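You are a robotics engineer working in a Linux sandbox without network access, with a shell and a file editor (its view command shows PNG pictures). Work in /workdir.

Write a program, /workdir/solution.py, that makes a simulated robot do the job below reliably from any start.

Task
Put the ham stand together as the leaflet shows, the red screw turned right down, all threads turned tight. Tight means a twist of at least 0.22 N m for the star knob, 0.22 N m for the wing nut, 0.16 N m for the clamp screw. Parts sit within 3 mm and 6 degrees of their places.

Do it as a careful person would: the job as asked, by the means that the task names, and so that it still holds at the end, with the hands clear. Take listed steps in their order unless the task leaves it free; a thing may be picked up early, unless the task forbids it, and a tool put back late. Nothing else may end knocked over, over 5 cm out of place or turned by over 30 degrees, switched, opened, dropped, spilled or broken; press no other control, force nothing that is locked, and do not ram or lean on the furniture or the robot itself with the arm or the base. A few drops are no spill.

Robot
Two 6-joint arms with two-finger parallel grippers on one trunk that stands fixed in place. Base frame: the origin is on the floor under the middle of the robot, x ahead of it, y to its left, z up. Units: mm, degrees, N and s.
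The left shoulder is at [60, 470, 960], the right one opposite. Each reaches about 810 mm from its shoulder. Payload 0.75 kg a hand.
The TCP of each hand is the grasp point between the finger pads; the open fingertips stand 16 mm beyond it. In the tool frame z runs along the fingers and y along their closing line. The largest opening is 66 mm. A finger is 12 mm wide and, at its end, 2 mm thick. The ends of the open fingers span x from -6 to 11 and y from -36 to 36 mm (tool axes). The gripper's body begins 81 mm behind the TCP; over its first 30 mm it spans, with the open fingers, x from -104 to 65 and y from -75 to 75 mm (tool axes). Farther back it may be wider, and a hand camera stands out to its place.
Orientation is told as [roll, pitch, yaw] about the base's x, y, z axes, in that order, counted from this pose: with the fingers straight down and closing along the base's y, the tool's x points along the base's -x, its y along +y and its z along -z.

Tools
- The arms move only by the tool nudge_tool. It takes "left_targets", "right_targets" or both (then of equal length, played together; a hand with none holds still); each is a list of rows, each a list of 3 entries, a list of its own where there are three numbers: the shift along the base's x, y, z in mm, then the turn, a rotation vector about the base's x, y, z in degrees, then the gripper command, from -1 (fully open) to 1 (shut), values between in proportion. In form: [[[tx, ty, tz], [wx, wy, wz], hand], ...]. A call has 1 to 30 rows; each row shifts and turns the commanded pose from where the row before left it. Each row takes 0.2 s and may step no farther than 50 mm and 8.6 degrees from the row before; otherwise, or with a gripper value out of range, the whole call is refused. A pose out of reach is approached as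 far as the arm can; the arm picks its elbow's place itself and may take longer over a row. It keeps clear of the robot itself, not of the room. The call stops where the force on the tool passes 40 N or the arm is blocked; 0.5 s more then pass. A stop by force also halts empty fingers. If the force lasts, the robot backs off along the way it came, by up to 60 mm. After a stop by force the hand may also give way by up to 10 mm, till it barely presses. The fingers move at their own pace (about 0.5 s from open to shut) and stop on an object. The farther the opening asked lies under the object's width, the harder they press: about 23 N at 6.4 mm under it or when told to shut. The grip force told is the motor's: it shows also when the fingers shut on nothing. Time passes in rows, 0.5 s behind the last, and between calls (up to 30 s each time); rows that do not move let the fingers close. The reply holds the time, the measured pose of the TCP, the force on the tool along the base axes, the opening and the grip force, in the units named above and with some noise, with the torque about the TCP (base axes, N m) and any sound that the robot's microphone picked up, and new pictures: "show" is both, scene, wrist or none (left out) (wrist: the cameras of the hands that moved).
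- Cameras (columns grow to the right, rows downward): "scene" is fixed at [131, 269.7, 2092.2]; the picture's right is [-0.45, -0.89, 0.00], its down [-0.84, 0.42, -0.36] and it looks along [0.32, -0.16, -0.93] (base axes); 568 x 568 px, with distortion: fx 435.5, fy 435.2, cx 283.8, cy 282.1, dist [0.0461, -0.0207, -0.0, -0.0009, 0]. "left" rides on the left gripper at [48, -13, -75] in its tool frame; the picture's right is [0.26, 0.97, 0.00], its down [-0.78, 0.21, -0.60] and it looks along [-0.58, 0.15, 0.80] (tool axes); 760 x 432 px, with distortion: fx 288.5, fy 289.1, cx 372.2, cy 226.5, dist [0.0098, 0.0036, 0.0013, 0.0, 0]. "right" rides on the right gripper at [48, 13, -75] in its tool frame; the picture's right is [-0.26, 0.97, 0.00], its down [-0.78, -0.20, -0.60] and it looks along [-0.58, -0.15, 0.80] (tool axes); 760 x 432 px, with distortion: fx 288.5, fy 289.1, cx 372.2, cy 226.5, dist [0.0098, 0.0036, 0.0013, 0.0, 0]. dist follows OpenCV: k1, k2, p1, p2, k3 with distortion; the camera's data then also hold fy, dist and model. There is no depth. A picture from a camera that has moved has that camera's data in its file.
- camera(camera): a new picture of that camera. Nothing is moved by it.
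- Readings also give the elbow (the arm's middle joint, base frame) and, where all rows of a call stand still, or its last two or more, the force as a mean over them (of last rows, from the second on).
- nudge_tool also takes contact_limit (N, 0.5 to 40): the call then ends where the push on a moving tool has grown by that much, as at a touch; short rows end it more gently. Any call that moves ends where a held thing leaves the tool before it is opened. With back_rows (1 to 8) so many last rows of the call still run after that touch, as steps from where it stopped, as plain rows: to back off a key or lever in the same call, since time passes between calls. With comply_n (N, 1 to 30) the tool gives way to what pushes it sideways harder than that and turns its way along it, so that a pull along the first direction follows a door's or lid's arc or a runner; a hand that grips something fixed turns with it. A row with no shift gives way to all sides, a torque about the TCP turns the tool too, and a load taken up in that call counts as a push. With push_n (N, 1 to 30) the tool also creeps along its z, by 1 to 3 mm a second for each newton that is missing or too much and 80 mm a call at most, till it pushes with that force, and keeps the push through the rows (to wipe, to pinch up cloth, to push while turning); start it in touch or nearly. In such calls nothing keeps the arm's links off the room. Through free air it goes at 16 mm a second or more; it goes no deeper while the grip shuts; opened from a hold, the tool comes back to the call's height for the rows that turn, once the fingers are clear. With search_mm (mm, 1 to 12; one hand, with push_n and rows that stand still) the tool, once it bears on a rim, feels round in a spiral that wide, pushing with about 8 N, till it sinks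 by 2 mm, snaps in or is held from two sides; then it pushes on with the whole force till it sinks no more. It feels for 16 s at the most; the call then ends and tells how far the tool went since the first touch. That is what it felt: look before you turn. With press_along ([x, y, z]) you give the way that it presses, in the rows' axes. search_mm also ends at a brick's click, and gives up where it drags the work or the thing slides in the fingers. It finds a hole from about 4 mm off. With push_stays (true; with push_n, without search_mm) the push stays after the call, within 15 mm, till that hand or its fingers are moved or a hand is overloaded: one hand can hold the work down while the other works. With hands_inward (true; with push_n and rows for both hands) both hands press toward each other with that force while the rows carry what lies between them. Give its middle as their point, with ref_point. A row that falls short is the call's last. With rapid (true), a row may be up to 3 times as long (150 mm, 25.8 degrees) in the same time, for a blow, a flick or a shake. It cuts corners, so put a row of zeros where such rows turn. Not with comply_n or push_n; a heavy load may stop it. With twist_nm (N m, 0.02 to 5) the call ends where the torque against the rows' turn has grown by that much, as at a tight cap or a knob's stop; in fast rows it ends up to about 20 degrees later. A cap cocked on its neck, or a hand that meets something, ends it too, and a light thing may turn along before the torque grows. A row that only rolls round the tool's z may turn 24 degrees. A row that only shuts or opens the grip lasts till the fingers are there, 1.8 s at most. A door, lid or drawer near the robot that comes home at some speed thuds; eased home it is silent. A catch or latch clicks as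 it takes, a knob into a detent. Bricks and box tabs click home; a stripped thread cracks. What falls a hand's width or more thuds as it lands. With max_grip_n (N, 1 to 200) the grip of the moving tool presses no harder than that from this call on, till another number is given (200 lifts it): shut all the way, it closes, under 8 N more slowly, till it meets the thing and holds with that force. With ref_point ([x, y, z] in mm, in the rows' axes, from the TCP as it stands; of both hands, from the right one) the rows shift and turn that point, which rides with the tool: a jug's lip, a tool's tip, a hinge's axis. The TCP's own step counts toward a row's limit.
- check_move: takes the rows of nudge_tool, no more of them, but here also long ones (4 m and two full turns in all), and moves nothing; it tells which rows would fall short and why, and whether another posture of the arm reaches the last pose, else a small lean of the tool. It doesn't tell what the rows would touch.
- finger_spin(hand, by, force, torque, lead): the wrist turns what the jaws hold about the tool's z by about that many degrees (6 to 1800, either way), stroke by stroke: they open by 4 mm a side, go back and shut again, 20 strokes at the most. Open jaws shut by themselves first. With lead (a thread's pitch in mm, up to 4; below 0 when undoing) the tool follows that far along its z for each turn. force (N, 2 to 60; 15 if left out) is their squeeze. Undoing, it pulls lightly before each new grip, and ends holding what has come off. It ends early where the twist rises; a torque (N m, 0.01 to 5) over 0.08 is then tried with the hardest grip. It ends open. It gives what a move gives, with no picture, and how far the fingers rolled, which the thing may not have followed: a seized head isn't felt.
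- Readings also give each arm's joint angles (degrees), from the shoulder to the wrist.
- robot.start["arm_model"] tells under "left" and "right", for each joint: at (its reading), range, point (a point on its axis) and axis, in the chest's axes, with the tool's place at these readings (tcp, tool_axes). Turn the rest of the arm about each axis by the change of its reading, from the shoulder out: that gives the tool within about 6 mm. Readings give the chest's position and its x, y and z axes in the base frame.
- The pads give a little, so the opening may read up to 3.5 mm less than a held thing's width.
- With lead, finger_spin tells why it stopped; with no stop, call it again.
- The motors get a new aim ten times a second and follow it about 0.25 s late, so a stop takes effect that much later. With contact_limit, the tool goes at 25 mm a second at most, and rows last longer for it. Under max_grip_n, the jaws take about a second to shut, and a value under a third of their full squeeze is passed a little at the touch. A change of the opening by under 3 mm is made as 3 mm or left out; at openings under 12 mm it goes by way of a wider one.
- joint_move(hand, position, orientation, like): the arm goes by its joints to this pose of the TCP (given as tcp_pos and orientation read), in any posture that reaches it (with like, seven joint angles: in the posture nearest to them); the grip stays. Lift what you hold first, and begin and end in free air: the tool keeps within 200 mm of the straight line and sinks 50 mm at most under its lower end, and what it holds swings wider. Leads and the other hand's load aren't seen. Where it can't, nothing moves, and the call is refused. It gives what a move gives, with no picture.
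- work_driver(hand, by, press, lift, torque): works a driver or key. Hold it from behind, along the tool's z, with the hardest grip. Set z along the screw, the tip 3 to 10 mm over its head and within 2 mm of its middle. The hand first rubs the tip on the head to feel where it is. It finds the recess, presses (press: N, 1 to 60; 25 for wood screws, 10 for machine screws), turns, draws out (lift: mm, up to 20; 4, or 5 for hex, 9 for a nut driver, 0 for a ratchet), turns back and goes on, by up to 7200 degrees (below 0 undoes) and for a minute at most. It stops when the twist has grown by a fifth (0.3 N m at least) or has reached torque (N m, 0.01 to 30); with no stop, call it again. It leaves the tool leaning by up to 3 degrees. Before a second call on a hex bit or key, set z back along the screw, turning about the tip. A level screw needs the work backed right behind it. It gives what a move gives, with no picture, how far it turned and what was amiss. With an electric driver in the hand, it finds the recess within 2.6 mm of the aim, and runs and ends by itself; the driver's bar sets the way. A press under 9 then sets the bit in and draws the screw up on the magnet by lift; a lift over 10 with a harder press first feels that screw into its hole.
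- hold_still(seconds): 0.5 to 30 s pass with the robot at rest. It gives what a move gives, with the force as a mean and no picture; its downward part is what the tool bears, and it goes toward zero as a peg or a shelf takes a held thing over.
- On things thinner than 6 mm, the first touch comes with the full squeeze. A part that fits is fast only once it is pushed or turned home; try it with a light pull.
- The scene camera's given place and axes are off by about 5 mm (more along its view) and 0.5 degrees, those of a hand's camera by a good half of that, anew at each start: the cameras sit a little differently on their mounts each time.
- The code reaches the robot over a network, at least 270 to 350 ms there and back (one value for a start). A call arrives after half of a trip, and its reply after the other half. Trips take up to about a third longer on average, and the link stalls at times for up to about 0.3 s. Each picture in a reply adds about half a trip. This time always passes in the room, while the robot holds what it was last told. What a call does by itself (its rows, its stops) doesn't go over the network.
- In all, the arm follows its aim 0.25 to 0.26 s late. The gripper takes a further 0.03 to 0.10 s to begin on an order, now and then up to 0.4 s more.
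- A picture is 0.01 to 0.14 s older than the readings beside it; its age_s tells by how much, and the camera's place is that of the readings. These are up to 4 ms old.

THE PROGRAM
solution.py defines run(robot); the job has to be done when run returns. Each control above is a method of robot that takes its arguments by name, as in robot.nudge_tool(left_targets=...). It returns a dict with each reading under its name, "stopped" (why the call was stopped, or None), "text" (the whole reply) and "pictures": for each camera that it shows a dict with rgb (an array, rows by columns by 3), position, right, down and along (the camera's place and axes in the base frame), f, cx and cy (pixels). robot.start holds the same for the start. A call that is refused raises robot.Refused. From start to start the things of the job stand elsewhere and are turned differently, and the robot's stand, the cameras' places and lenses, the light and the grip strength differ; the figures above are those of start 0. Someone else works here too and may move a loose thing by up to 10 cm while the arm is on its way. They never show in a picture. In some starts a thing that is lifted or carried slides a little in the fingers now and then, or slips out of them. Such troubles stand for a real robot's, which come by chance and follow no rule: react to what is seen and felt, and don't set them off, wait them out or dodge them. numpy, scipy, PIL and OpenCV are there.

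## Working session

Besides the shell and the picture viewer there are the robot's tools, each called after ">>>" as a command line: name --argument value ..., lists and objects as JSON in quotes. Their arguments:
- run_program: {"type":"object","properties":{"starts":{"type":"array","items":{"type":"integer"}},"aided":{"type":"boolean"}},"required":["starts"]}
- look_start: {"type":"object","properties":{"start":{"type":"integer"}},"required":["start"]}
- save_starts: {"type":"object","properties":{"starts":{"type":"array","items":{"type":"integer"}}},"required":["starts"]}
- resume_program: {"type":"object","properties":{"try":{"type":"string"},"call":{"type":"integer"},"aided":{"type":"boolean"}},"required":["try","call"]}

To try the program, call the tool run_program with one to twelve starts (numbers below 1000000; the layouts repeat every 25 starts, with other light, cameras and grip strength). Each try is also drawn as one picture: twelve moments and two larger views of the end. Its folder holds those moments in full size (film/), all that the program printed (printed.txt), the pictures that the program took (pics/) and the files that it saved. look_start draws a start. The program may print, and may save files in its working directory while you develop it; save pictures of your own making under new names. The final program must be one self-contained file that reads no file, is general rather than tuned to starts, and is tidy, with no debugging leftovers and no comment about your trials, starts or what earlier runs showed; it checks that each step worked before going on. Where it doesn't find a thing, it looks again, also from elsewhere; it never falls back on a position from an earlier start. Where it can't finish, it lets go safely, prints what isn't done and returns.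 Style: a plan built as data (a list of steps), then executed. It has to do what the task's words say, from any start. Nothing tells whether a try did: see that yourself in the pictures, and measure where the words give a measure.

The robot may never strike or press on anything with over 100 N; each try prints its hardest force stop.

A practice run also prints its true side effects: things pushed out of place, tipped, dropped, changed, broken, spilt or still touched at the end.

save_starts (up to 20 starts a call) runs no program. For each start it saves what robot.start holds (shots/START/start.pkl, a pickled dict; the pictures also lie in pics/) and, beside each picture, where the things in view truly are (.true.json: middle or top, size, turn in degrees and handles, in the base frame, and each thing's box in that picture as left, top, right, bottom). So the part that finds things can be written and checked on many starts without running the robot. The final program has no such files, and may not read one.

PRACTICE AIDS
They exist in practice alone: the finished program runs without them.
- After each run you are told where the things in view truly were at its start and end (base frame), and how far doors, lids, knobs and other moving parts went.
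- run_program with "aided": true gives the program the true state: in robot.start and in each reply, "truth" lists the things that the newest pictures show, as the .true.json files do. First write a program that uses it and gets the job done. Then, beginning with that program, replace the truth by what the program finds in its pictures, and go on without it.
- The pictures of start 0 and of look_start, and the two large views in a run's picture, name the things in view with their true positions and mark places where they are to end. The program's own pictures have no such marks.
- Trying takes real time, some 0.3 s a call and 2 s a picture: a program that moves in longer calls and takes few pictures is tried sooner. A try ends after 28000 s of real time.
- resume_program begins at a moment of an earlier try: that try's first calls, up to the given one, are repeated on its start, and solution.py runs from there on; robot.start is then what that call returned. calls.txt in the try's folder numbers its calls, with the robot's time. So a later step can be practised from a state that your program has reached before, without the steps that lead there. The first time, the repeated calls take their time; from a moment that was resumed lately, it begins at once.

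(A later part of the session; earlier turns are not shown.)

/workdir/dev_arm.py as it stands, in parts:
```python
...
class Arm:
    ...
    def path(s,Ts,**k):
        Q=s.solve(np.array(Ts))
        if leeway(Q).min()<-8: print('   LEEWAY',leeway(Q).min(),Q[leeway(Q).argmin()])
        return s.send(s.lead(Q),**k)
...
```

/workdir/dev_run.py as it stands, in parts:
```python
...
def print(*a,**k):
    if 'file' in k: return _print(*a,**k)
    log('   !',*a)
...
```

View /workdir/view/a.png

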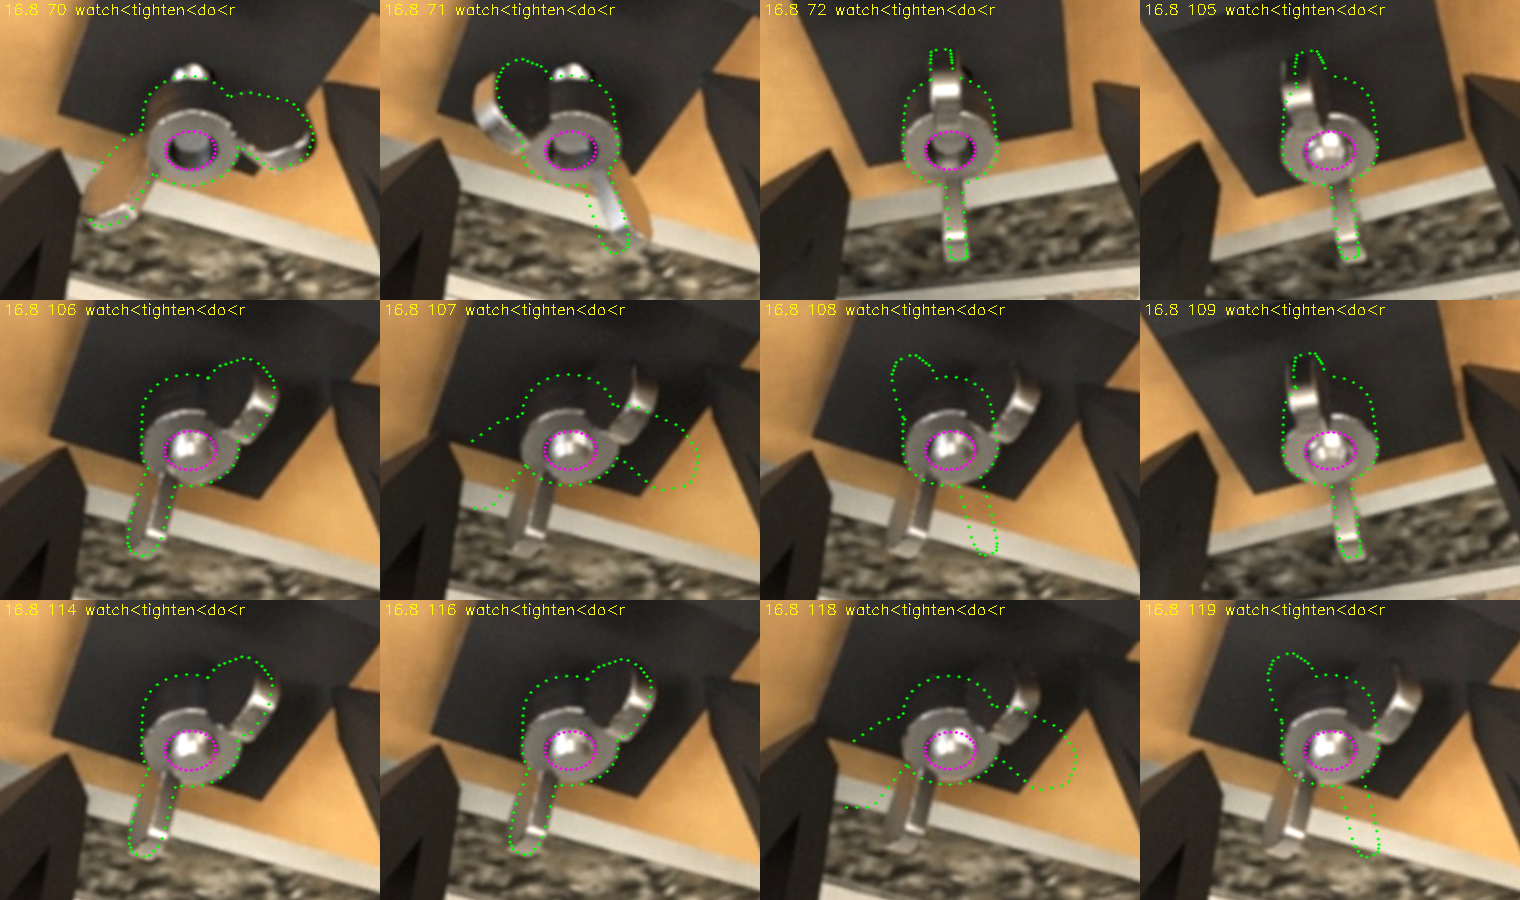

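```bash
cd /workdir; for s in 8 9 10 11 12 13; do python - <<E
import glob,os
f=sorted(glob.glob('runs/016_start$s/ck_*.pkl'),key=os.path.getmtime); t0=os.path.getmtime('runs/016_start$s/v000.jpg')
print($s,[(int(float(x.split('ck_')[1][:-4])),int(os.path.getmtime(x)-t0)) for x in f])
E
done; grep -v "thread v\|stroke" runs/016_start9/log.txt | cut -c1-175 | head -n 190
```

```text
8 [(207, 255), (279, 344), (998, 1332), (1527, 2091)]
9 [(224, 277), (438, 502), (528, 632), (591, 704), (710, 837), (1223, 1363), (1929, 2197), (2217, 2500), (2950, 4330), (3205, 4923), (3447, 5459), (4162, 6270)]
10 [(224, 285), (330, 419), (1043, 1377), (1704, 2214)]
11 [(218, 273), (307, 367), (375, 454), (444, 537), (514, 623), (596, 716), (675, 821), (991, 1142), (1294, 1499), (1539, 2079), (1786, 2568), (2166, 3173)]
12 [(207, 261), (283, 357), (922, 1383), (1361, 2037), (2071, 3252), (2239, 3468), (2947, 4205), (3207, 4480)]
13 [(259, 299), (386, 461), (450, 536), (510, 609), (564, 681), (632, 778), (721, 877), (788, 961), (1076, 1429), (1387, 2177), (1627, 2710), (2037, 3275)]
[90 221] spot 24 views; odd [('cradle', array([ 134., -555.,   32.]), 'truth+2.7+0.4-3.8 tilt 0/3'), ('screw', array([  31., -489.,   18.]), '')] missing []
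[91 224] CHECKPOINT next [7] cpu 40 mem 313
[91 224] STEP 7 far foot ring
[95 232]   board [0.2 0.4 0. ] yaw 0.03
[97 242]   locate v44 True moved 8.5 0.74/0.91 truth+0.4-0.4-0.3 tilt 0/4
[99 247]   locate v45 True moved 1.3 0.74/0.92 truth+0.2-0.3-1.1 tilt 0/5
[99 247]   pick left at [148. 381.   6.] cost 17.6 pinch 1 tilt 4 hold (4.1 0.0 19.8|-0 -173 -0)
[109 260]   hold v46 open 36.4/38.0 shift(tool) [0.4 0.4 0.5] [0. 2. 0.] 0.80/0.94 truth+0.3-0.7-0.1 tilt 0/3
[112 271]   hold v47 open 34.2/38.0 shift(tool) [-9.9  0.9  6.8] [-1. -1. -0.] 0.52/0.79 truth+4.7+0.6+7.1 tilt 5/1
[114 274]   hold v48 open 34.2/38.0 shift(tool) [-0.1  0.1 -0.3] [-0. -0.  0.] 0.47/0.74 truth+4.8-1.3+7.1 tilt 6/0
[114 274]   put down (-52.0 20.0 33.0|0 0 150) fall 0.00 cost 14.9
[116 278]   let go at (-52.2 20.6 27.8|0 -0 150) F [ 4.3 -5.5 -0.4]
[121 285]   locate v49 True moved 7.4 0.82/0.91 truth-0.7+0.9-4.6 tilt 0/5
[124 299]   locate v50 True moved 6.0 0.52/0.80 truth+0.2+0.4-0.2 tilt 0/0
[127 311]   locate v51 True moved 0.5 0.57/0.85 truth+0.5+0.1-0.1 tilt 0/0
[127 311]   pick left at [-50.  20.  38.] cost 7.0 pinch 1 tilt 45 hold (10.6 0.0 14.8|-0 -135 -0)
[142 330]    ! stopped in row 5 (left hand): the held thing left the tool; the commanded pose is now the measured one {} slide take
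[142 330]    ! far foot ring: stopped in row 5 (left hand): the held thing left the tool; the commanded pose is now the measured one
[143 330]   hold v52 open 0.0/38.0 shift(tool) [0. 0. 0.] [0. 0. 0.] 0.20/0.00 truth+1.0-0.9-30.4 tilt 0/1
[143 330]    ! far foot ring: the part has slipped out of the fingers
[151 351] spot 4 views; odd [('ring', array([-50.,  19.,  39.]), 'truth+0.7-0.7-0.9 tilt 0/5')] missing []
[153 361]   locate v57 True moved 1.7 0.87/0.93 truth-0.7-1.0-1.7 tilt 0/180
[155 366]   locate v58 True moved 2.7 0.63/0.90 truth+0.0+0.7+0.3 tilt 0/180
[155 366]   pick left at [-97. 237.  13.] cost 6.9 pinch 1 tilt 45 hold (10.6 0.0 14.8|-0 -135 -0)
[160 373]   hold v59 open 36.7/38.0 shift(tool) [0.4 0.4 0.5] [-0.  0. -0.] 0.87/0.93 truth+1.0+1.3+0.2 tilt 1/1
[163 385]   hold v60 open 36.7/38.0 shift(tool) [0.6 0.3 0.6] [-0.  1. -0.] 0.95/0.96 truth+0.1-0.1-0.3 tilt 0/1
[163 385]   board [-0.1  0.7  0.4] yaw 0.00
[167 392]   enter True calls 4 tilt 44 off (-0.8 -0.1 -5.8|0 0 -0) F [ 4.4 -1.8  1.8]
[169 398]   hold v61 open 36.7/38.0 shift(tool) [-0.2 -0.2 -0.8] [ 0. -1.  0.] 0.60/0.85 truth+0.5-0.7-0.4 tilt 1/1
[169 398]   let go at (48.5 155.8 41.4|1 -0 105) F [-2.2  3.3  3. ]
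[182 437]   confirm v65 True 0.64/0.83 (0.6 -1.5 -1.6|0 0 -0) truth+0.1-0.7-0.6 tilt 0/0
[183 438] CHECKPOINT next [8] cpu 63 mem 373
[183 438] STEP 8 near foot ring
[187 446]   board [-0.5  0.2  0.3] yaw -0.07
[189 457]   locate v68 True moved 2.9 0.82/0.93 truth-0.4+0.3+0.0 tilt 0/0
[191 463]   locate v69 True moved 0.5 0.81/0.92 truth+0.0+0.4+0.3 tilt 0/0
[191 463]   pick left at [-49.  18.  38.] cost 3.8 pinch 1 tilt 60 hold (12.1 0.0 11.8|-0 -120 -0)
[197 471]   hold v70 open 34.2/38.0 shift(tool) [0.2 0.3 0.4] [ 0. -0.  0.] 0.83/0.95 truth+0.5+0.9+0.7 tilt 0/0
[199 475]   hold v71 open 34.2/38.0 shift(tool) [-0.   0.2  0.5] [-0.  0. -0.] 0.87/0.95 truth+0.4+0.9+1.1 tilt 1/0
[199 475]   board [-0.9  0.1 -0.2] yaw -0.10
[201 479]   enter True calls 2 tilt 60 off (1.0 -0.2 -5.0|0 0 -0) F [ 2.2 -3.4  2. ]
[203 485]   hold v72 open 34.2/38.0 shift(tool) [-0.1  0.3 -0. ] [-0.  0. -0.] 0.68/0.92 truth+0.6+0.0+1.0 tilt 1/1
[206 492]   hold v73 open 34.2/38.0 shift(tool) [ 0.1 -0.   0. ] [-0.  1. -0.] 0.92/0.95 truth+0.8+0.6+1.5 tilt 2/2
[208 495]   hold v74 open 34.2/38.0 shift(tool) [-0.2  0.2  0. ] [-0.  0. -0.] 0.90/0.95 truth+0.3+0.9+1.3 tilt 0/1
[208 495]   board [-0.9  0.1 -0.2] yaw -0.08
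[211 501]   enter True calls 3 tilt 59 off (0.8 0.1 -7.5|-0 -0 0) F [ 0.2 -1.8  1.4]
[213 506]   hold v75 open 34.2/38.0 shift(tool) [-0.1 -0.2 -0.2] [0. 0. 0.] 0.75/0.93 truth+1.2+0.2+1.4 tilt 1/0
[213 506]   let go at (-50.2 154.8 37.6|0 0 180) F [ 2.1 -1.7  1.5]
[221 527]   confirm v77 True 0.71/0.89 (-0.0 0.1 -0.8|1 -1 0) truth-0.4-0.1-0.1 tilt 0/0
[222 529] CHECKPOINT next [9] cpu 72 mem 373
[222 529] STEP 9 far column
[226 537]   board [-0.3  0.4 -0. ] yaw 0.11
[228 543]   locate v80 True moved 0.8 0.97/0.94 truth+0.5-0.3-0.7 tilt 0/0
[230 547]   locate v81 True moved 1.0 0.96/0.94 truth+0.0+0.0+0.2 tilt 0/0
[230 547]   pick left at [ 57. 303.  48.] cost 0.6 pinch 1 tilt 52 hold (-6.0 0.0 41.8|0 128 0)
[242 562]   hold v82 open 28.3/30.0 shift(tool) [ 0.1 -0.1 -0.7] [ 0. -0. -0.] 0.91/0.95 truth+0.3-0.2-0.2 tilt 0/0
[244 565]   hold v83 open 28.3/30.0 shift(tool) [-0.3 -0.   0.6] [ 0.  1. -0.] 0.91/0.93 truth-0.7-0.3+0.1 tilt 1/1
[244 565]   board [-0.4  0.5  0.1] yaw 0.09
[249 573]   enter True calls 5 tilt 53 off (-0.2 0.7 -5.4|-0 0 -0) F [ 4.4 -1.5  1.7]
[251 579]   hold v84 open 28.3/30.0 shift(tool) [ 0.1  0.  -0.4] [-0.  1.  0.] 0.86/0.94 truth-0.1-0.7-0.2 tilt 0/1
[251 579]   let go at (48.0 156.1 43.2|0 1 -90) F [0.2 0.3 2.3]
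[258 590]   confirm v86 True 0.87/0.89 (-0.3 -0.4 -0.3|0 0 -0) truth-0.4-0.6-0.1 tilt 0/0
[259 592] CHECKPOINT next [10] cpu 77 mem 373
[259 592] STEP 10 near column
[263 599]   board [-0.3  0.5  0.5] yaw 0.18
[265 605]   locate v89 True moved 2.9 0.94/0.91 truth+0.5-1.8-2.3 tilt 0/0
[268 615]   locate v90 True moved 2.7 0.78/0.91 truth+0.3-0.3-0.0 tilt 0/0
[268 615]   pick left at [129. 544.  40.] cost 0.7 pinch 0 tilt 68 hold (-4.6 0.0 78.6|0 113 0)
[277 627]    ! stopped in row 5 (left hand): the held thing left the tool; the commanded pose is now the measured one {} slide take
[277 627]    ! near column: stopped in row 5 (left hand): the held thing left the tool; the commanded pose is now the measured one
[278 627]   hold v91 open 0.0/30.0 shift(tool) [0. 0. 0.] [0. 0. 0.] 0.09/0.09 truth+44.5+22.5-41.0 tilt 90/1
[278 627]    ! near column: the part has slipped out of the fingers
[287 652] spot 4 views; odd [('column', array([171., 568.,  25.]), 'truth-0.4+0.7+0.8 tilt 90/90')] missing []
[289 657]   locate v96 True moved 1.7 0.88/0.90 truth-0.3-0.6+0.1 tilt 90/90
[291 664]   locate v97 True moved 1.2 0.89/0.92 truth-0.5-0.1+0.5 tilt 90/90
[291 664]   pick left at [171. 569.  26.] cost 3.8 pinch 1 tilt 0 hold (-12.5 0.0 36.5|0 90 0)
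[303 678]   hold v98 open 26.3/30.0 shift(tool) [-0.6  0.1 -0.6] [-0. -0.  1.] 0.84/0.95 truth+0.4-0.2-0.2 tilt 90/90
[305 684]   hold v99 open 26.3/30.0 shift(tool) [-1.7 -0.3  0.3] [-0. -0. -0.] 0.96/0.94 truth+1.8+0.4+0.9 tilt 0/1
[305 684]   board [-0.3  0.5  0.5] yaw 0.18
[308 690]   enter True calls 3 tilt 90 off (-0.5 -0.5 -6.0|1 -1 0) F [0.7 0.6 1.9]
[310 696]   hold v100 open 26.3/30.0 shift(tool) [-0.2  0.4  0.1] [-0.  0. -0.] 0.73/0.90 truth+1.1-0.1+0.4 tilt 0/0
[310 696]   let go at (-49.9 155.3 42.6|0 -0 0) F [0.3 0.3 2.9]
[317 708]   confirm v102 True 0.87/0.93 (-0.9 -0.5 -0.3|-0 0 -0) truth-0.3-0.3-0.6 tilt 0/0
[318 710] CHECKPOINT next [11] cpu 85 mem 373
[318 710] STEP 11 yoke on the columns
[322 717]   board [-0.3  0.3  0.3] yaw 0.18
[324 724]   locate v105 True moved 1.0 0.96/0.91 truth+0.1+0.1-0.5 tilt 0/0
[327 733]   locate v106 True moved 1.3 0.93/0.93 truth+0.4+0.5-1.0 tilt 0/1
[327 733]   pick left at [  3. 304.  23.] cost 2.2 pinch 1 tilt 7 hold (20.8 0.0 21.7|180 0 -12)
[335 744]   hold v107 open 25.2/26.0 shift(tool) [-0.4  0.6 -0.1] [ 0. -0.  1.] 0.91/0.94 truth+0.1+0.1-1.1 tilt 0/1
[337 749]   hold v108 open 25.2/26.0 shift(tool) [ 0.5 -0.8  0.5] [-1.  0.  0.] 0.92/0.89 truth+0.5-0.6-0.6 tilt 1/1
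[337 749]   board [-0.3  0.4  0.2] yaw 0.13
[346 761]   enter True calls 9 tilt 7 off (-0.7 1.1 -6.9|0 0 -0) F [ 5.2 -4.9  2.7]
[348 764]   hold v109 open 17.4/26.0 shift(tool) [0. 0. 0.] [0. 0. 0.] 0.11/0.24 truth-1.9+2.4+46.2 tilt 1/4
[351 769]   hold v110 open 17.4/26.0 shift(tool) [0. 0. 0.] [0. 0. 0.] 0.08/0.17 truth-2.0+3.4+45.8 tilt 1/5
[354 779]   hold v111 open 17.4/26.0 shift(tool) [18.7  0.1 -3.9] [-1. 55.  1.] 0.72/0.49 truth-19.6-6.7+43.1 tilt 5/56
[357 789]   hold v112 open 17.4/26.0 shift(tool) [0. 0. 0.] [0. 0. 0.] 0.18/0.10 truth-19.5+0.0+44.1 tilt 32/1
[357 789]   put down (0.0 -55.0 33.0|0 0 180) fall 3.00 cost 10.1
[359 793]   let go at (0.3 -53.8 38.9|0 -0 -180) F [0.4 0.3 1. ]
[364 802]   locate v113 False moved 0.0 0.21/0.01 truth-6.0-2.0+0.0 tilt 0/0
[364 802]    ! yoke on the columns: the part is not where it was
[393 879] spot 4 views; odd [] missing ['yoke']
[435 974] spot 12 views; odd [] missing ['yoke']
[467 1045] spot 12 views; odd [] missing ['yoke']
[506 1132] spot 12 views; odd [] missing ['yoke']
[541 1213] spot 12 views; odd [] missing ['yoke']
[541 1213] FAILED GiveUp('the part is nowhere to be seen')  ['run', 'do', 'next_part']
[543 1223] CHECKPOINT next [12] cpu 134 mem 410
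[543 1223] STEP 12 far spacer sleeve
[547 1234]   board [ 0.3 -0.4 -0.2] yaw 0.11
[549 1248]   locate v198 True moved 3.8 0.84/0.82 truth+0.2+1.5+1.0 tilt 0/174
[552 1257]   locate v199 True moved 3.2 0.73/0.79 truth+0.3+0.3+0.1 tilt 0/180
[552 1257]   pick left at [-127.  541.   15.] cost 1.1 pinch 0 tilt 30 hold (-5.2 0.0 11.1|0 30 0)
[566 1273]   hold v200 open 16.8/18.0 shift(tool) [0.1 0.1 0.2] [ 0. -0.  0.] 0.54/0.65 truth-0.1+0.3-0.3 tilt 0/180
[568 1279]   hold v201 open 16.8/18.0 shift(tool) [-5.5  0.6  6.1] [ 1. -1.  1.] 0.57/0.73 truth+1.0-0.7+8.4 tilt 0/178
[570 1281]   hold v202 open 16.8/18.0 shift(tool) [0.3 0.1 0.1] [0. 0. 0.] 0.61/0.71 truth+1.3-0.4+8.1 tilt 2/180
[570 1281]   board [-0.  -0.   0.3] yaw 0.12
[577 1291]   enter True calls 7 tilt 31 off (-0.2 -0.1 11.4|-1 0 0) F [ 5.4 -3.   2.1]
[579 1293]   hold v203 open 16.5/18.0 shift(tool) [0.5 0.1 0.1] [ 0. -0.  0.] 0.56/0.79 truth+0.6-0.7+7.8 tilt 3/179
[579 1293]   let go at (47.7 154.7 177.2|142 -109 -1) F [ 3.4 -2.3  2.1]
[590 1319]   locate v207 False moved 0.0 0.25/0.45 truth+0.3-0.9-28.4 tilt 0/0
[590 1319]    ! far spacer sleeve: the part is not where it was
[623 1405] spot 4 views; odd [] missing ['yoke', 'sleeve']
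[671 1498] spot 12 views; odd [] missing ['yoke', 'sleeve']
[721 1603] spot 12 views; odd [] missing ['yoke', 'sleeve']
[770 1698] spot 12 views; odd [] missing ['yoke', 'sleeve']
[796 1749] spot 12 views; odd [] missing ['yoke', 'sleeve']
[799 1763]   locate v308 True moved 2.5 0.89/0.90 truth+1.8-1.3-0.6 tilt 0/0
[801 1769]   locate v309 True moved 2.2 0.73/0.87 truth+0.4+0.2+0.3 tilt 0/0
[801 1769]   pick left at [ 78. 516.  23.] cost 1.1 pinch 0 tilt 30 hold (-5.2 0.0 11.1|0 30 0)
[807 1777]   hold v310 open 16.0/18.0 shift(tool) [-0.5  0.2 -0.2] [0. 1. 0.] 0.94/0.88 truth-0.1+0.8+1.1 tilt 0/179
[810 1790]   hold v311 open 15.7/18.0 shift(tool) [0. 0. 0.] [0. 0. 0.] 0.22/0.37 truth+1.8-3.6-21.5 tilt 9/180
[810 1790]   board [ 0.  -0.   0.2] yaw 0.12
[825 1811]   enter True calls 15 tilt 31 off (-2.2 -3.3 17.0|-2 2 -1) F [-2.9  7.3  7.1]
[827 1814]   hold v312 open 15.7/18.0 shift(tool) [-9.   0.2 10.5] [  2. -11.   1.] 0.61/0.78 truth+0.1-1.3-0.5 tilt 1/173
[827 1814]   let go at (49.3 153.6 183.4|-141 104 8) F [-4.6  7.4 15.8]
[838 1840]   locate v316 False moved 0.0 0.11/0.20 truth+0.3-0.9+1.6 tilt 0/0
[838 1840]    ! far spacer sleeve: the part is not where it was
[871 1924] FAILED GiveUp('DEV time cap')  ['run', 'do', 'next_part', 'search', 'spot', 'looks_at', 'look_at', 'look', 'f']
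[873 1929] CHECKPOINT next [13] cpu 198 mem 410
[873 1929] STEP 13 near spacer sleeve
[877 1941]   board [-0.2 -0.7  0.1] yaw 0.09
[902 1992] spot 12 views; odd [] missing ['yoke', 'sleeve']
[927 2044] spot 12 views; odd [] missing ['yoke', 'sleeve']
[978 2156] spot 12 views; odd [] missing ['yoke', 'sleeve']
[1004 2209] spot 12 views; odd [] missing ['yoke', 'sleeve']
[1004 2209] FAILED GiveUp('the part is nowhere to be seen')  ['run', 'do', 'next_part']
[1006 2217] CHECKPOINT next [14] cpu 218 mem 410
[1006 2217] STEP 14 clamp bar
[1010 2230]   board [ 0.2 -0.8  0.2] yaw -0.08
[1012 2237]   locate v396 True moved 1.2 0.95/0.86 truth-0.2-0.1-0.2 tilt 0/1
[1014 2244]   locate v397 True moved 0.8 0.82/0.88 truth-0.1+0.3-0.0 tilt 0/1
[1014 2244]   pick left at [ 80. 426.  14.] cost 5.5 pinch 2 tilt 22 hold (12.9 0.0 17.6|177 -0 35)
[1030 2262]   hold v398 open 25.8/26.0 shift(tool) [-0.4 -0.  -0.1] [ 0. -1. -0.] 0.90/0.92 truth+0.1+0.3+0.0 tilt 0/1
[1032 2268]   hold v399 open 25.8/26.0 shift(tool) [-0.7  0.7 -0.5] [0. 1. 0.] 0.78/0.89 truth+1.1+0.9-0.8 tilt 1/1
[1032 2268]   board [ 0.1 -0.9  0.2] yaw -0.04
[1035 2274]   enter True calls 3 tilt 22 off (-0.4 0.1 -6.8|0 0 0) F [ 4.6 -4.8  1.9]
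[1037 2275]   hold v400 open 25.8/26.0 shift(tool) [-0.1 -0.   0.3] [-0.  2.  0.] 0.71/0.91 truth+0.3+0.6-1.2 tilt 4/3
[1040 2279]   hold v401 open 25.8/26.0 shift(tool) [-0.3  0.1  0.7] [ 0.  1. -0.] 0.78/0.90 truth+0.7+1.0-0.2 tilt 4/4
[1042 2281]   hold v402 open 25.8/26.0 shift(tool) [ 0.1 -0.2  0. ] [-0. -0.  0.] 0.73/0.89 truth+0.5+0.6-0.5 tilt 0/0
[1042 2281]   board [ 0.1 -1.   0.2] yaw -0.00
[1051 2293]   enter True calls 9 tilt 20 off (0.8 0.0 -13.9|1 -0 0) F [ 3.2 -4.7  2.1]
[1053 2295]   hold v403 open 25.8/26.0 shift(tool) [-0.   0.1  0.5] [ 0.  1. -0.] 0.67/0.90 truth+0.1+0.5+0.3 tilt 1/2
[1053 2295]   let go at (1.1 153.5 181.7|0 -2 0) F [ 1.6 -2.6  4.9]
[1064 2315]   locate v407 True moved 10.8 0.69/0.88 truth+0.4+0.4+1.1 tilt 6/7
[1064 2315]   confirm v407 False 0.69/0.88 (1.1 -0.1 -3.3|2 -6 0) truth+0.4+0.4+1.1 tilt 6/7
[1066 2321]   locate v408 True moved 1.9 0.82/0.88 truth+0.9-0.2+1.0 tilt 6/8
[1068 2327]   locate v409 True moved 1.8 0.77/0.86 truth+0.5-0.2+1.2 tilt 6/7
[1068 2327]   pick left at [  0. 154. 184.] cost 0.3 pinch 0 tilt 44 hold (1.7 0.0 -0.3|0 -38 -0)
[1080 2342]   hold v410 open 25.5/26.0 shift(tool) [0.5 0.2 0.2] [0. 0. 0.] 0.52/0.75 truth-0.1-0.5+1.4 tilt 7/174
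[1082 2344]   hold v411 open 25.5/26.0 shift(tool) [ 0.4 -0.   0.3] [-0.  1. -0.] 0.53/0.73 truth+0.4-0.1+1.4 tilt 2/179
[1082 2344]   board [ 0.2 -0.9  0.2] yaw -0.08
[1086 2351]   enter True calls 4 tilt 38 off (-0.5 0.8 7.7|-0 1 -0) F [ 4.2 -4.9  1.2]
[1088 2352]   hold v412 open 25.5/26.0 shift(tool) [-0.2  0.1  0.9] [ 0.  0. -0.] 0.37/0.68 truth-0.4-0.1+2.3 tilt 2/179
[1088 2352]   let go at (1.5 155.1 191.7|0 -179 -0) F [ 2.6 -5.5  1.4]
[1100 2377]   locate v416 True moved 10.6 0.67/0.80 truth+0.9+0.3+0.9 tilt 6/7
[1100 2377]   confirm v416 False 0.67/0.80 (0.3 0.9 -3.1|3 -6 0) truth+0.9+0.3+0.9 tilt 6/7
[1102 2380]   locate v417 True moved 91.9 0.59/0.66 truth-15.5+26.4+13.0 tilt 6/22
[1105 2391]   locate v418 True moved 8.5 0.44/0.60 truth-16.4+30.5+27.8 tilt 8/27
[1108 2401]   locate v419 False moved 0.0 0.32/0.55 truth-2.4+27.5+21.8 tilt 3/27
[1108 2401]    ! clamp bar: the part is not where it was
[1109 2405]    ! stopped in row 7 (left hand): the force on the tool passed its limit at 46 N (the readings are from after the stop); the commanded pose is now the measured on
[1109 2405]    ! clamp bar: stopped in row 7 (left hand): the force on the tool passed its limit at 46 N (the readings are from after the stop); the commanded pose is now the 
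[1133 2452] spot 12 views; odd [('bar', array([ -2., 154., 185.]), 'truth-0.4+0.4-0.0 tilt 6/9')] missing ['yoke', 'sleeve']
[1135 2459]   locate v432 True moved 3.5 0.77/0.83 truth+0.5-0.2+0.9 tilt 6/8
[1137 2464]   locate v433 True moved 1.8 0.74/0.84 truth+0.4-0.3+0.3 tilt 6/6
[1137 2464]   pick left at [ -2. 154. 185.] cost 0.3 pinch 0 tilt 44 hold (-1.7 0.0 12.3|0 142 0)
[1144 2474]   hold v434 open 25.8/26.0 shift(tool) [-0.1  0.1  0.4] [1. 1. 0.] 0.41/0.71 truth+0.4-0.1+1.6 tilt 5/5
[1146 2476]   hold v435 open 25.8/26.0 shift(tool) [ 0.8 -0.   0.5] [-0. -0. -0.] 0.54/0.64 truth+0.1+0.0+1.6 tilt 2/0
[1146 2476]   board [ 0.2 -0.8  0.2] yaw -0.07
```

```bash
cd /workdir; grep -v "thread v\|stroke\| board " runs/016_start12/log.txt | cut -c1-150 | tail -n +10 | head -n 175
```

```text
[118 270]   hold v42 open 23.8/24.0 shift(tool) [-0.5  0.  -0.2] [-0.  0.  0.] 0.78/0.91 truth+0.2-0.3-0.6 tilt 0/0
[118 270]   let go at (0.7 -145.7 34.6|0 0 -1) F [0.1 0.8 1.3]
[125 281]   confirm v44 True 0.91/0.94 (-0.1 -0.8 -0.5|-0 -0 -0) truth+0.3-1.3-0.3 tilt 0/0
[126 284] CHECKPOINT next [1] cpu 41 mem 322
[126 284] STEP 1 far wing nut
[132 303]   locate v47 True moved 2.5 0.52/0.57 truth+0.3+1.3-0.0 tilt 90/89
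[134 307]   locate v48 True moved 3.5 0.58/0.66 truth+0.4+1.6-1.1 tilt 90/100
[134 307]   pick right at [-117. -343.    9.] cost 17.7 pinch 1 tilt 19 hold (-2.5 17.5 5.0|90 -0 -0)
[147 324]   hold v49 open 9.6/10.0 shift(tool) [-0.1  0.3 -0. ] [-0. -0.  0.] 0.75/0.76 truth+0.4+1.7-1.0 tilt 96/101
[150 338]   hold v50 open 9.6/10.0 shift(tool) [0.5 0.1 0.1] [-0. -0.  0.] 0.96/0.84 truth+0.7+0.9-1.0 tilt 21/26
[150 338]   put down (-74.3 -330.4 12.5|24 14 59) fall 0.00 cost 15.0
[152 343]   let go at (-73.9 -329.7 12.0|23 13 59) F [-0.9 -0.1  5.7]
[158 355]   locate v51 True moved 6.6 0.88/0.74 truth-0.6-2.6+3.4 tilt 0/4
[161 367]   locate v52 True moved 5.7 0.74/0.74 truth+0.2+0.4-0.0 tilt 0/0
[161 367]   pick right at [ -74. -328.   18.] cost 6.1 pinch 0 tilt 8 hold (4.1 0.0 18.6|-0 -173 -0)
[172 382]   hold v53 open 14.9/16.0 shift(tool) [ 0.1 -0.3 -0.4] [-0. -1.  1.] 0.77/0.76 truth+0.5+0.2-0.7 tilt 0/1
[175 396]   hold v54 open 14.9/16.0 shift(tool) [-0.4  0.2  0.2] [0. 0. 0.] 0.51/0.77 truth+0.5+0.4-0.0 tilt 2/1
[181 405]   enter True calls 6 tilt 8 off (0.0 0.2 -5.2|0 -0 0) F [4.7 3.4 0.5]
[182 405]   hold v55 open 14.9/16.0 shift(tool) [-0.2 -0.   0.1] [0. 0. 0.] 0.74/0.80 truth+0.9+0.1+0.1 tilt 0/0
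[183 408]   let go at (43.4 -144.6 48.3|-0 -0 145) F [-5.4 -4.9 -4.5]
[190 421]   confirm v57 True 0.84/0.87 (-0.2 -0.7 7.4|1 1 144) truth+0.7-0.1-0.7 tilt 0/0
[190 421]   turning right tilt 12 400.00 80 h 7.4
[406 922] CHECKPOINT next [2] cpu 70 mem 336
[406 922] STEP 2 near wing nut
[412 936]   locate v111 True moved 7.9 0.76/0.82 truth-1.7+388.0+32.8 tilt 0/88
[414 942]   locate v112 True moved 1.3 0.80/0.83 truth-1.7+388.8+33.8 tilt 0/88
[414 942]   pick right at [  46. -534.   17.] cost 16.1 pinch 1 tilt 16 hold (2.5 17.5 5.0|-0 127 -127)
[426 957]   hold v113 open 9.2/10.0 shift(tool) [-0.3 -0.1 -0.2] [-0. -1. -0.] 0.71/0.85 truth-1.9+388.5+5.2 tilt 0/88
[427 962]    ! stopped in row 14 (right hand): the held thing left the tool; the commanded pose is now the measured one {} travel go
[427 962]    ! near wing nut: stopped in row 14 (right hand): the held thing left the tool; the commanded pose is now the measured one
[428 962]   hold v114 open 0.0/10.0 shift(tool) [0. 0. 0.] [0. 0. 0.] 0.15/0.00 truth+105.4+201.6-5.4 tilt 0/33
[428 962]    ! near wing nut: the part has slipped out of the fingers
[436 982] spot 4 views; odd [('nut', array([ -17., -402.,   16.]), 'truth+60.6+257.3+34.7 tilt 0/87')] missing []
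[438 990]   locate v119 True moved 1.7 0.74/0.78 truth+61.0+257.1+34.3 tilt 0/91
[440 996]   locate v120 True moved 0.8 0.76/0.80 truth+60.8+256.9+34.5 tilt 0/91
[440 996]   pick right at [ -17. -402.   16.] cost 18.2 pinch 1 tilt 26 hold (-4.1 17.1 5.0|90 6 6)
[449 1008]   hold v121 open 9.2/10.0 shift(tool) [-0.3  0.4  0.1] [-0.  0.  0.] 0.85/0.82 truth+61.3+256.0+5.5 tilt 0/92
[451 1014]   hold v122 open 9.6/10.0 shift(tool) [ 0.3  0.1 -0.2] [-0. -0.  0.] 0.86/0.87 truth+113.8+188.2+8.0 tilt 0/32
[451 1014]   put down (-73.9 -330.6 13.2|29 17 58) fall 0.00 cost 14.0
[453 1018]   let go at (-72.9 -330.4 13.1|29 16 59) F [-1.9 -0.8  6. ]
[458 1028]   locate v123 True moved 2.7 0.80/0.85 truth+117.9+185.1+31.8 tilt 0/4
[460 1035]   locate v124 True moved 1.5 0.72/0.81 truth+118.2+185.0+32.3 tilt 0/0
[460 1035]   pick right at [ -74. -330.   19.] cost 4.8 pinch 0 tilt 0 hold (2.5 0.0 19.0|0 180 0)
[470 1048]   hold v125 open 14.9/16.0 shift(tool) [ 0.   0.3 -0. ] [-0. -0.  0.] 0.92/0.83 truth+118.4+184.2+1.2 tilt 0/0
[472 1052]   hold v126 open 14.9/16.0 shift(tool) [ 0.2 -0.   0.2] [0. 0. 0.] 0.42/0.71 truth+89.5+1.8-35.5 tilt 0/0
[481 1065]   enter True calls 9 tilt 1 off (0.2 0.3 -4.4|-0 -0 -0) F [-0.1 -0.8  3.6]
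[482 1065]   hold v127 open 14.9/16.0 shift(tool) [ 0.1 -0.3 -0.1] [-0. -0.  1.] 0.76/0.78 truth+88.8+0.4-7.8 tilt 0/0
[483 1070]   let go at (-44.5 -145.1 48.6|-0 0 -126) F [ 3.2  3.1 -2.5]
[490 1082]   confirm v129 True 0.81/0.87 (0.1 -0.4 7.6|-0 1 54) truth+88.9+0.4-7.7 tilt 0/0
[490 1082]   turning right tilt 18 425.00 130 h 7.6
[612 1362] CHECKPOINT next [3] cpu 93 mem 381
[612 1362] STEP 3 cradle in its foot
[618 1374]   locate v158 True moved 7.7 0.65/0.83 truth+0.2+1.7-3.1 tilt 0/4
[620 1381]   locate v159 True moved 5.9 0.49/0.84 truth+0.6+0.8-1.9 tilt 0/1
[620 1381]   pick right at [  63. -447.   38.] cost 1.9 pinch 0 tilt 8 hold (3.7 0.0 37.1|-0 -173 -0)
[625 1390]   hold v160 open 37.3/37.0 shift(tool) [-1.5  0.2  1.2] [0. 1. 1.] 0.47/0.73 truth-0.4+0.3-0.2 tilt 0/2
[628 1399]   hold v161 open 37.3/37.0 shift(tool) [-1.3  0.  -1.5] [-0. -5. -0.] 0.35/0.82 truth+1.8+0.9-1.7 tilt 1/5
[630 1401]   hold v162 open 37.3/37.0 shift(tool) [ 0.7 -0.   0.5] [0. 4. 0.] 0.63/0.82 truth+1.4+0.1-1.9 tilt 3/3
[652 1436]   enter True calls 22 tilt 7 off (1.4 2.0 -5.1|0 0 -0) F [4.8 2.9 2.5]
[654 1438]   hold v163 open 37.3/37.0 shift(tool) [ 0.2 -0.1  0.3] [0. 1. 0.] 0.72/0.83 truth+1.2+0.7-1.0 tilt 1/2
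[654 1438]   let go at (-1.4 -146.6 42.5|-3 -0 180) F [4.8 3.5 9.2]
[666 1470]   locate v167 True moved 3.5 0.46/0.84 truth+0.4+0.2-1.7 tilt 0/0
[666 1470]   confirm v167 False 0.46/0.84 (-0.2 -1.1 2.6|0 -0 1) truth+0.4+0.2-1.7 tilt 0/0
[668 1474]   locate v168 False moved 0.0 0.40/0.44 truth+0.4+0.2-1.7 tilt 0/0
[668 1474]    ! cradle in its foot: the part is not where it was
[676 1494] spot 4 views; odd [('cradle', array([   2., -147.,   84.]), 'truth-2.7+1.5-15.1 tilt 0/24')] missing []
[678 1500]   locate v173 True moved 32.3 0.83/0.92 truth+3.8-1.1-6.1 tilt 0/4
[681 1509]   locate v174 True moved 8.2 0.65/0.89 truth+0.3+0.1-2.4 tilt 0/0
[684 1520]   locate v175 True moved 0.2 0.51/0.83 truth+0.2+0.2-2.3 tilt 0/0
[684 1520]   pick right at [  -1. -146.   71.] cost 0.8 pinch 0 tilt 60 hold (-3.9 0.0 33.2|0 120 0)
[697 1538]   hold v176 open 37.0/37.0 shift(tool) [-2.9  0.1  1.3] [  1. -13.  -2.] 0.58/0.65 truth-1.3-0.2-4.0 tilt 0/13
[699 1541]   hold v177 open 37.0/37.0 shift(tool) [0. 0. 0.] [0. 0. 0.] 0.36/0.29 truth-2.4+0.1-3.9 tilt 13/0
[721 1576]   enter False calls 22 tilt 48 off (2.8 -1.9 2.9|3 1 -2) F [ 6.4  1.5 11. ]
[724 1579]   hold v178 open 37.0/37.0 shift(tool) [0. 0. 0.] [0. 0. 0.] 0.53/0.31 truth-3.0+0.1-3.1 tilt 21/4
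[726 1581]   hold v179 open 37.0/37.0 shift(tool) [0. 0. 0.] [0. 0. 0.] 0.21/0.17 truth-2.3+0.1-2.3 tilt 18/0
[743 1610]   enter False calls 17 tilt 48 off (2.5 -3.2 2.8|1 -0 -1) F [5.4 2.4 7.4]
[746 1613]   hold v180 open 37.0/37.0 shift(tool) [0. 0. 0.] [0. 0. 0.] 0.24/0.18 truth-3.5+0.0-2.9 tilt 19/1
[748 1616]   hold v181 open 37.0/37.0 shift(tool) [0. 0. 0.] [0. 0. 0.] 0.18/0.18 truth-2.8+0.4-3.4 tilt 19/0
[765 1645]   enter False calls 17 tilt 48 off (2.8 -3.2 2.7|1 -0 -1) F [5.2 1.5 7.2]
[768 1648]   hold v182 open 37.0/37.0 shift(tool) [0. 0. 0.] [0. 0. 0.] 0.28/0.15 truth-2.6+0.1-2.8 tilt 20/0
[770 1652]   hold v183 open 37.0/37.0 shift(tool) [0. 0. 0.] [0. 0. 0.] 0.66/0.40 truth-1.8+1.3-3.2 tilt 20/0
[770 1652]   put down (-75.0 -330.0 8.0|0 0 -40) fall 0.00 cost 7.2
[772 1656]   let go at (-72.6 -331.0 11.4|0 -1 -40) F [-2.7 -1.3 10.1]
[777 1662]   locate v184 False moved 0.0 0.45/0.46 truth+19.0-13.0-5.5 tilt 49/0
[777 1662]    ! cradle in its foot: the part is not where it was
[786 1684] spot 4 views; odd [('cradle', array([ -55., -344.,   32.]), 'truth-0.8+1.0-1.5 tilt 49/49')] missing []
[788 1688]   locate v189 True moved 7.0 0.60/0.84 truth+0.2+3.4-5.2 tilt 49/52
[791 1699]   locate v190 True moved 6.4 0.48/0.83 truth+0.5+1.3-2.1 tilt 49/49
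[791 1699]   pick right at [ -56. -344.   32.] cost 0.2 pinch 0 tilt 12 hold (-1.7 0.0 34.3|0 142 0)
[799 1710]   hold v191 open 37.3/37.0 shift(tool) [ 0.9 -0.1 -0.2] [1. 0. 1.] 0.73/0.78 truth+0.0+0.4-2.3 tilt 49/50
[801 1715]   hold v192 open 37.3/37.0 shift(tool) [-0.9 -0.   0.3] [ 1.  2. -0.] 0.63/0.70 truth+0.5+1.2-1.5 tilt 0/2
[812 1730]   enter True calls 11 tilt 40 off (1.4 -0.7 -5.0|-1 -0 0) F [ 1.9 -1.1 -0.1]
[814 1732]   hold v193 open 37.3/37.0 shift(tool) [0. 0. 0.] [0. 0. 0.] 0.10/0.17 truth+0.4+0.5-1.9 tilt 3/2
[817 1736]   hold v194 open 37.3/37.0 shift(tool) [-3.2 -1.9 20.7] [ 1. 11. -2.] 0.40/0.56 truth-16.4+1.0+12.0 tilt 2/10
[819 1739]   hold v195 open 37.3/37.0 shift(tool) [ -2.8   0.3 -10.7] [ 1. -7.  2.] 0.54/0.74 truth-10.5+0.9-0.2 tilt 7/6
[821 1741]   hold v196 open 37.3/37.0 shift(tool) [0. 0. 0.] [0. 0. 0.] 0.43/0.49 truth-11.2+1.4+1.2 tilt 2/0
[836 1768]   enter False calls 15 tilt 44 off (0.2 -1.0 2.6|1 -0 -1) F [2.5 1.8 7.8]
[839 1771]   hold v197 open 37.0/37.0 shift(tool) [0. 0. 0.] [0. 0. 0.] 0.40/0.35 truth-14.6+1.3-2.4 tilt 2/0
[841 1774]   hold v198 open 37.0/37.0 shift(tool) [0. 0. 0.] [0. 0. 0.] 0.30/0.28 truth-15.4+1.4-2.5 tilt 2/0
[856 1801]   enter False calls 15 tilt 45 off (0.2 -0.8 2.9|1 -0 -0) F [4.1 2.2 9.5]
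[859 1804]   hold v199 open 37.0/37.0 shift(tool) [0. 0. 0.] [0. 0. 0.] 0.22/0.34 truth-15.4+0.9-1.8 tilt 2/0
[861 1810]   hold v200 open 37.0/37.0 shift(tool) [10.7  0.5 -2.9] [-2.  7.  1.] 0.60/0.59 truth-3.5-4.0+2.4 tilt 2/7
[863 1813]   hold v201 open 37.0/37.0 shift(tool) [-2.1  0.  -0.9] [-0.  0.  1.] 0.58/0.68 truth-3.6-4.8+0.5 tilt 5/1
[863 1813]   put down (-75.0 -330.0 8.0|0 0 60) fall 0.00 cost 7.2
[865 1817]   let go at (-73.1 -329.4 8.8|0 -1 59) F [-1.8 -0.8  8.2]
[870 1824]   locate v202 True moved 15.3 0.61/0.83 truth+6.5+8.4-5.3 tilt 0/4
[873 1834]   locate v203 True moved 12.7 0.42/0.82 truth+0.3+0.4-1.0 tilt 0/0
[876 1845]   locate v204 True moved 1.1 0.40/0.81 truth-0.1+0.4-1.3 tilt 0/1
[876 1845]   pick right at [ -74. -333.   37.] cost 0.3 pinch 0 tilt 15 hold (4.0 0.0 33.1|-0 -165 -0)
[883 1856]   hold v205 open 37.0/37.0 shift(tool) [0.6 0.4 0.1] [ 0.  2. -0.] 0.32/0.85 truth+0.2+0.7-1.7 tilt 0/3
[885 1862]   hold v206 open 37.0/37.0 shift(tool) [-0.5  0.1 -1.7] [ 0. -3. -0.] 0.50/0.81 truth+0.7+1.0-2.9 tilt 1/3
[898 1882]   enter True calls 13 tilt 16 off (0.7 1.6 -5.8|1 -0 0) F [2.  1.7 1.7]
[900 1884]   hold v207 open 37.0/37.0 shift(tool) [ 0.5 -0.1  0.6] [ 0. -1.  0.] 0.63/0.87 truth-0.8+1.0-2.3 tilt 1/1
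[900 1884]   let go at (-0.5 -146.3 43.8|-1 -1 -180) F [-2.6 -1.  10.4]
[911 1904]   locate v211 True moved 3.0 0.53/0.85 truth+0.5+0.3-1.5 tilt 0/0
[911 1904]   confirm v211 False 0.53/0.85 (-0.5 -1.4 2.4|-0 0 0) truth+0.5+0.3-1.5 tilt 0/0
[913 1909]   locate v212 True moved 3.8 0.78/0.89 truth-0.1+1.8-0.8 tilt 0/4
[915 1912]   locate v213 True moved 1.7 0.62/0.84 truth-0.7+1.5-1.3 tilt 0/4
[915 1912]   pick right at [  -0. -147.   70.] cost 0.8 pinch 0 tilt 61 hold (-3.9 0.0 33.2|0 120 0)
[932 1934]   hold v214 open 37.0/37.0 shift(tool) [-2.7  0.2 -2.1] [ -1. -17.   2.] 0.70/0.64 truth+0.1-0.5-4.8 tilt 1/18
[934 1937]   hold v215 open 37.0/37.0 shift(tool) [0. 0. 0.] [0. 0. 0.] 0.31/0.26 truth-1.8+0.3-4.0 tilt 19/0
[956 1972]   enter True calls 22 tilt 38 off (-14.8 5.2 -17.6|4 5 -3) F [-0.6 -0.8  2.1]
[958 1973]   hold v216 open 37.0/37.0 shift(tool) [-4.5 -1.4 -0.6] [-1. 16.  2.] 0.40/0.73 truth-4.9+1.8-5.2 tilt 33/22
[961 1977]   hold v217 open 37.0/37.0 shift(tool) [0. 0. 0.] [0. 0. 0.] 0.47/0.43 truth-4.9+2.1-6.0 tilt 27/24
[963 1980]   hold v218 open 37.0/37.0 shift(tool) [-0.4 -0.5  6.2] [  1. -19.  -4.] 0.62/0.59 truth-7.5+1.0-5.2 tilt 4/20
[965 1983]   hold v219 open 37.0/37.0 shift(tool) [0. 0. 0.] [0. 0. 0.] 0.43/0.37 truth-8.5+2.4-2.2 tilt 23/0
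[975 1998]   enter True calls 10 tilt 40 off (-0.2 0.8 -4.3|1 0 -0) F [-1.2 -0.1  1. ]
[977 1999]   hold v220 open 37.0/37.0 shift(tool) [-7.8  1.2  5.7] [-1. 52.  0.] 0.41/0.71 truth-18.6+0.5-2.5 tilt 30/52
[980 2003]   hold v221 open 37.0/37.0 shift(tool) [0. 0. 0.] [0. 0. 0.] 0.11/0.25 truth-18.8+0.6-1.6 tilt 31/51
[982 2009]   hold v222 open 37.0/37.0 shift(tool) [ 6.4  0.9 -6.7] [ 4. -8. -0.] 0.32/0.79 truth-4.0-8.3+1.8 tilt 79/86
[984 2015]   hold v223 open 37.0/37.0 shift(tool) [0. 0. 0.] [0. 0. 0.] 0.41/0.48 truth-4.8+1.2-9.2 tilt 12/1
[984 2015]   put down (-75.0 -330.0 8.0|0 0 -20) fall 0.00 cost 8.5
[986 2020]   let go at (-72.1 -329.3 17.4|1 -2 -20) F [-1.4 -2.5 20.3]
[990 2028]    ! None {'heard': 'thud'} travel go
[991 2028]   locate v224 False moved 0.0 0.19/0.00 truth-1832.0+345.0-916.5 tilt 90/0
[991 2028]    ! cradle in its foot: the part is not where it was
[1006 2061] spot 4 views; odd [] missing ['cradle']
[1007 2066] FAILED GiveUp('DEV time cap')  ['run', 'do', 'next_part', 'search', 'sweep', 'look', 'f']
[1009 2071] CHECKPOINT next [4] cpu 133 mem 389
[1009 2071] STEP 4 drip dish in the recess
[1018 2097]   locate v234 True moved 5.6 0.85/0.95 truth+0.2+0.3+0.4 tilt 0/0
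[1020 2103]   locate v235 True moved 0.8 0.80/0.94 truth-0.1+0.5+0.5 tilt 0/0
[1020 2103]   pick right at [ -41. -475.   16.] cost 3.0 pinch 0 tilt 45 hold (-7.1 0.0 23.6|0 135 0)
[1031 2118]   hold v236 open 55.4/56.0 shift(tool) [-0.8  0.3  0.8] [ 0. -1.  0.] 0.64/0.79 truth+0.1+1.9+0.3 tilt 0/1
[1034 2130]   hold v237 open 55.4/56.0 shift(tool) [-0.7 -0.   1. ] [0. 1. 0.] 0.58/0.60 truth-0.4-2.0+0.4 tilt 1/1
[1034 2130]   put down (-75.0 -390.0 8.0|0 0 80) fall 0.00 cost 10.3
[1036 2134]   let go at (-73.4 -390.2 7.5|0 -0 80) F [-0.3 -1.5  6.4]
[1041 2140]   locate v238 True moved 2.1 0.96/0.93 truth+1.0-0.2-0.1 tilt 0/0
[1044 2151]   locate v239 True moved 0.7 0.78/0.89 truth+0.8+0.1+0.0 tilt 0/0
[1044 2151]   pick right at [ -74. -392.   17.] cost 3.0 pinch 0 tilt 45 hold (-7.1 0.0 23.6|0 135 0)
[1051 2161]   hold v240 open 55.1/56.0 shift(tool) [-0.4 -0.2  1. ] [-0. -0. -0.] 0.40/0.62 truth+0.8+1.2+0.4 tilt 0/0
[1054 2173]   hold v241 open 55.1/56.0 shift(tool) [-1.8  0.3  1.6] [0. 0. 0.] 0.63/0.68 truth-0.4-3.2+0.7 tilt 0/0
[1074 2208]   enter True calls 20 tilt 45 off (1.6 0.8 -5.3|0 -0 -0) F [ 0.   2.2 -0.1]
[1076 2210]   hold v242 open 55.1/56.0 shift(tool) [-0.6 -0.1  0. ] [-1.  0.  0.] 0.69/0.85 truth+0.2-3.2-0.1 tilt 0/1
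[1076 2210]   let go at (-2.3 37.3 28.1|1 0 90) F [-1.9 -1.4  2.1]
[1086 2237]   confirm v244 True 0.96/0.95 (-0.0 -0.4 -1.1|1 -0 -0) truth-0.1-0.9+0.1 tilt 0/0
[1087 2239] CHECKPOINT next [5] cpu 139 mem 389
[1087 2239] STEP 5 far steady pin
[1095 2266]   locate v247 True moved 4.8 0.85/0.75 truth+0.0-0.2-0.5 tilt 0/174
[1097 2274]   locate v248 True moved 3.6 0.88/0.79 truth+0.0+0.0+0.1 tilt 0/180
[1097 2274]   pick right at [  69. -325.   46.] cost 0.2 pinch 0 tilt 45 hold (-2.5 0.0 52.0|0 135 0)
[1114 2295]   hold v249 open 10.9/12.0 shift(tool) [0.1 0.2 0.3] [ 0.  0. -0.] 0.85/0.49 truth-0.1+0.6+0.9 tilt 1/1
[1116 2300]   hold v250 open 10.9/12.0 shift(tool) [-1.3 -0.8  2.9] [ 1. -4. -1.] 0.78/0.82 truth-3.2+0.1+1.8 tilt 1/5
[1118 2303]   hold v251 open 10.9/12.0 shift(tool) [1.3 0.5 0.5] [-1.  1.  1.] 0.91/0.82 truth-1.9-1.1+3.4 tilt 5/1
[1128 2317]   enter True calls 10 tilt 44 off (1.4 -0.3 -3.8|1 -1 -0) F [-1.1 -0.9  2.7]
[1130 2319]   hold v252 open 10.9/12.0 shift(tool) [ 0.8 -0.1  0.1] [ 0.  1. -0.] 0.59/0.71 truth-2.8-1.3+4.3 tilt 5/2
[1133 2323]   hold v253 open 10.9/12.0 shift(tool) [ 0.2  0.  -0.1] [-0.  0.  0.] 0.86/0.82 truth-2.2-1.1+4.1 tilt 5/3
[1135 2326]   hold v254 open 10.9/12.0 shift(tool) [ 0.  -0.1 -0.4] [ 0.  0. -0.] 0.90/0.82 truth-1.8-0.2+3.7 tilt 7/0
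[1145 2340]   enter True calls 10 tilt 45 off (-0.1 -0.0 -3.7|-0 -0 0) F [0.1 0.5 1.3]
[1147 2342]   hold v255 open 10.9/12.0 shift(tool) [-0.2 -0.  -0.4] [ 0.  0. -0.] 0.73/0.78 truth-2.7-0.1+3.5 tilt 8/2
[1150 2346]   hold v256 open 10.9/12.0 shift(tool) [ 0.6 -0.  -0.2] [-0.  1.  0.] 0.88/0.79 truth-2.6-0.3+4.9 tilt 7/2
[1152 2348]   hold v257 open 10.9/12.0 shift(tool) [0.9 0.5 0.1] [-0.  1.  0.] 0.90/0.75 truth-1.8-0.9+4.6 tilt 9/1
[1158 2358]   enter True calls 6 tilt 47 off (-0.1 0.4 -4.8|0 -0 -0) F [-1.3 -1.7  1.4]
[1160 2359]   hold v258 open 10.9/12.0 shift(tool) [-0.5 -0.6 -1. ] [ 1.  0. -1.] 0.88/0.81 truth-2.2-0.2+3.8 tilt 11/1
[1163 2363]   hold v259 open 10.9/12.0 shift(tool) [ 0.7 -0.1 -0.4] [-0.  1.  0.] 0.88/0.79 truth-1.8-0.1+4.4 tilt 11/0
```

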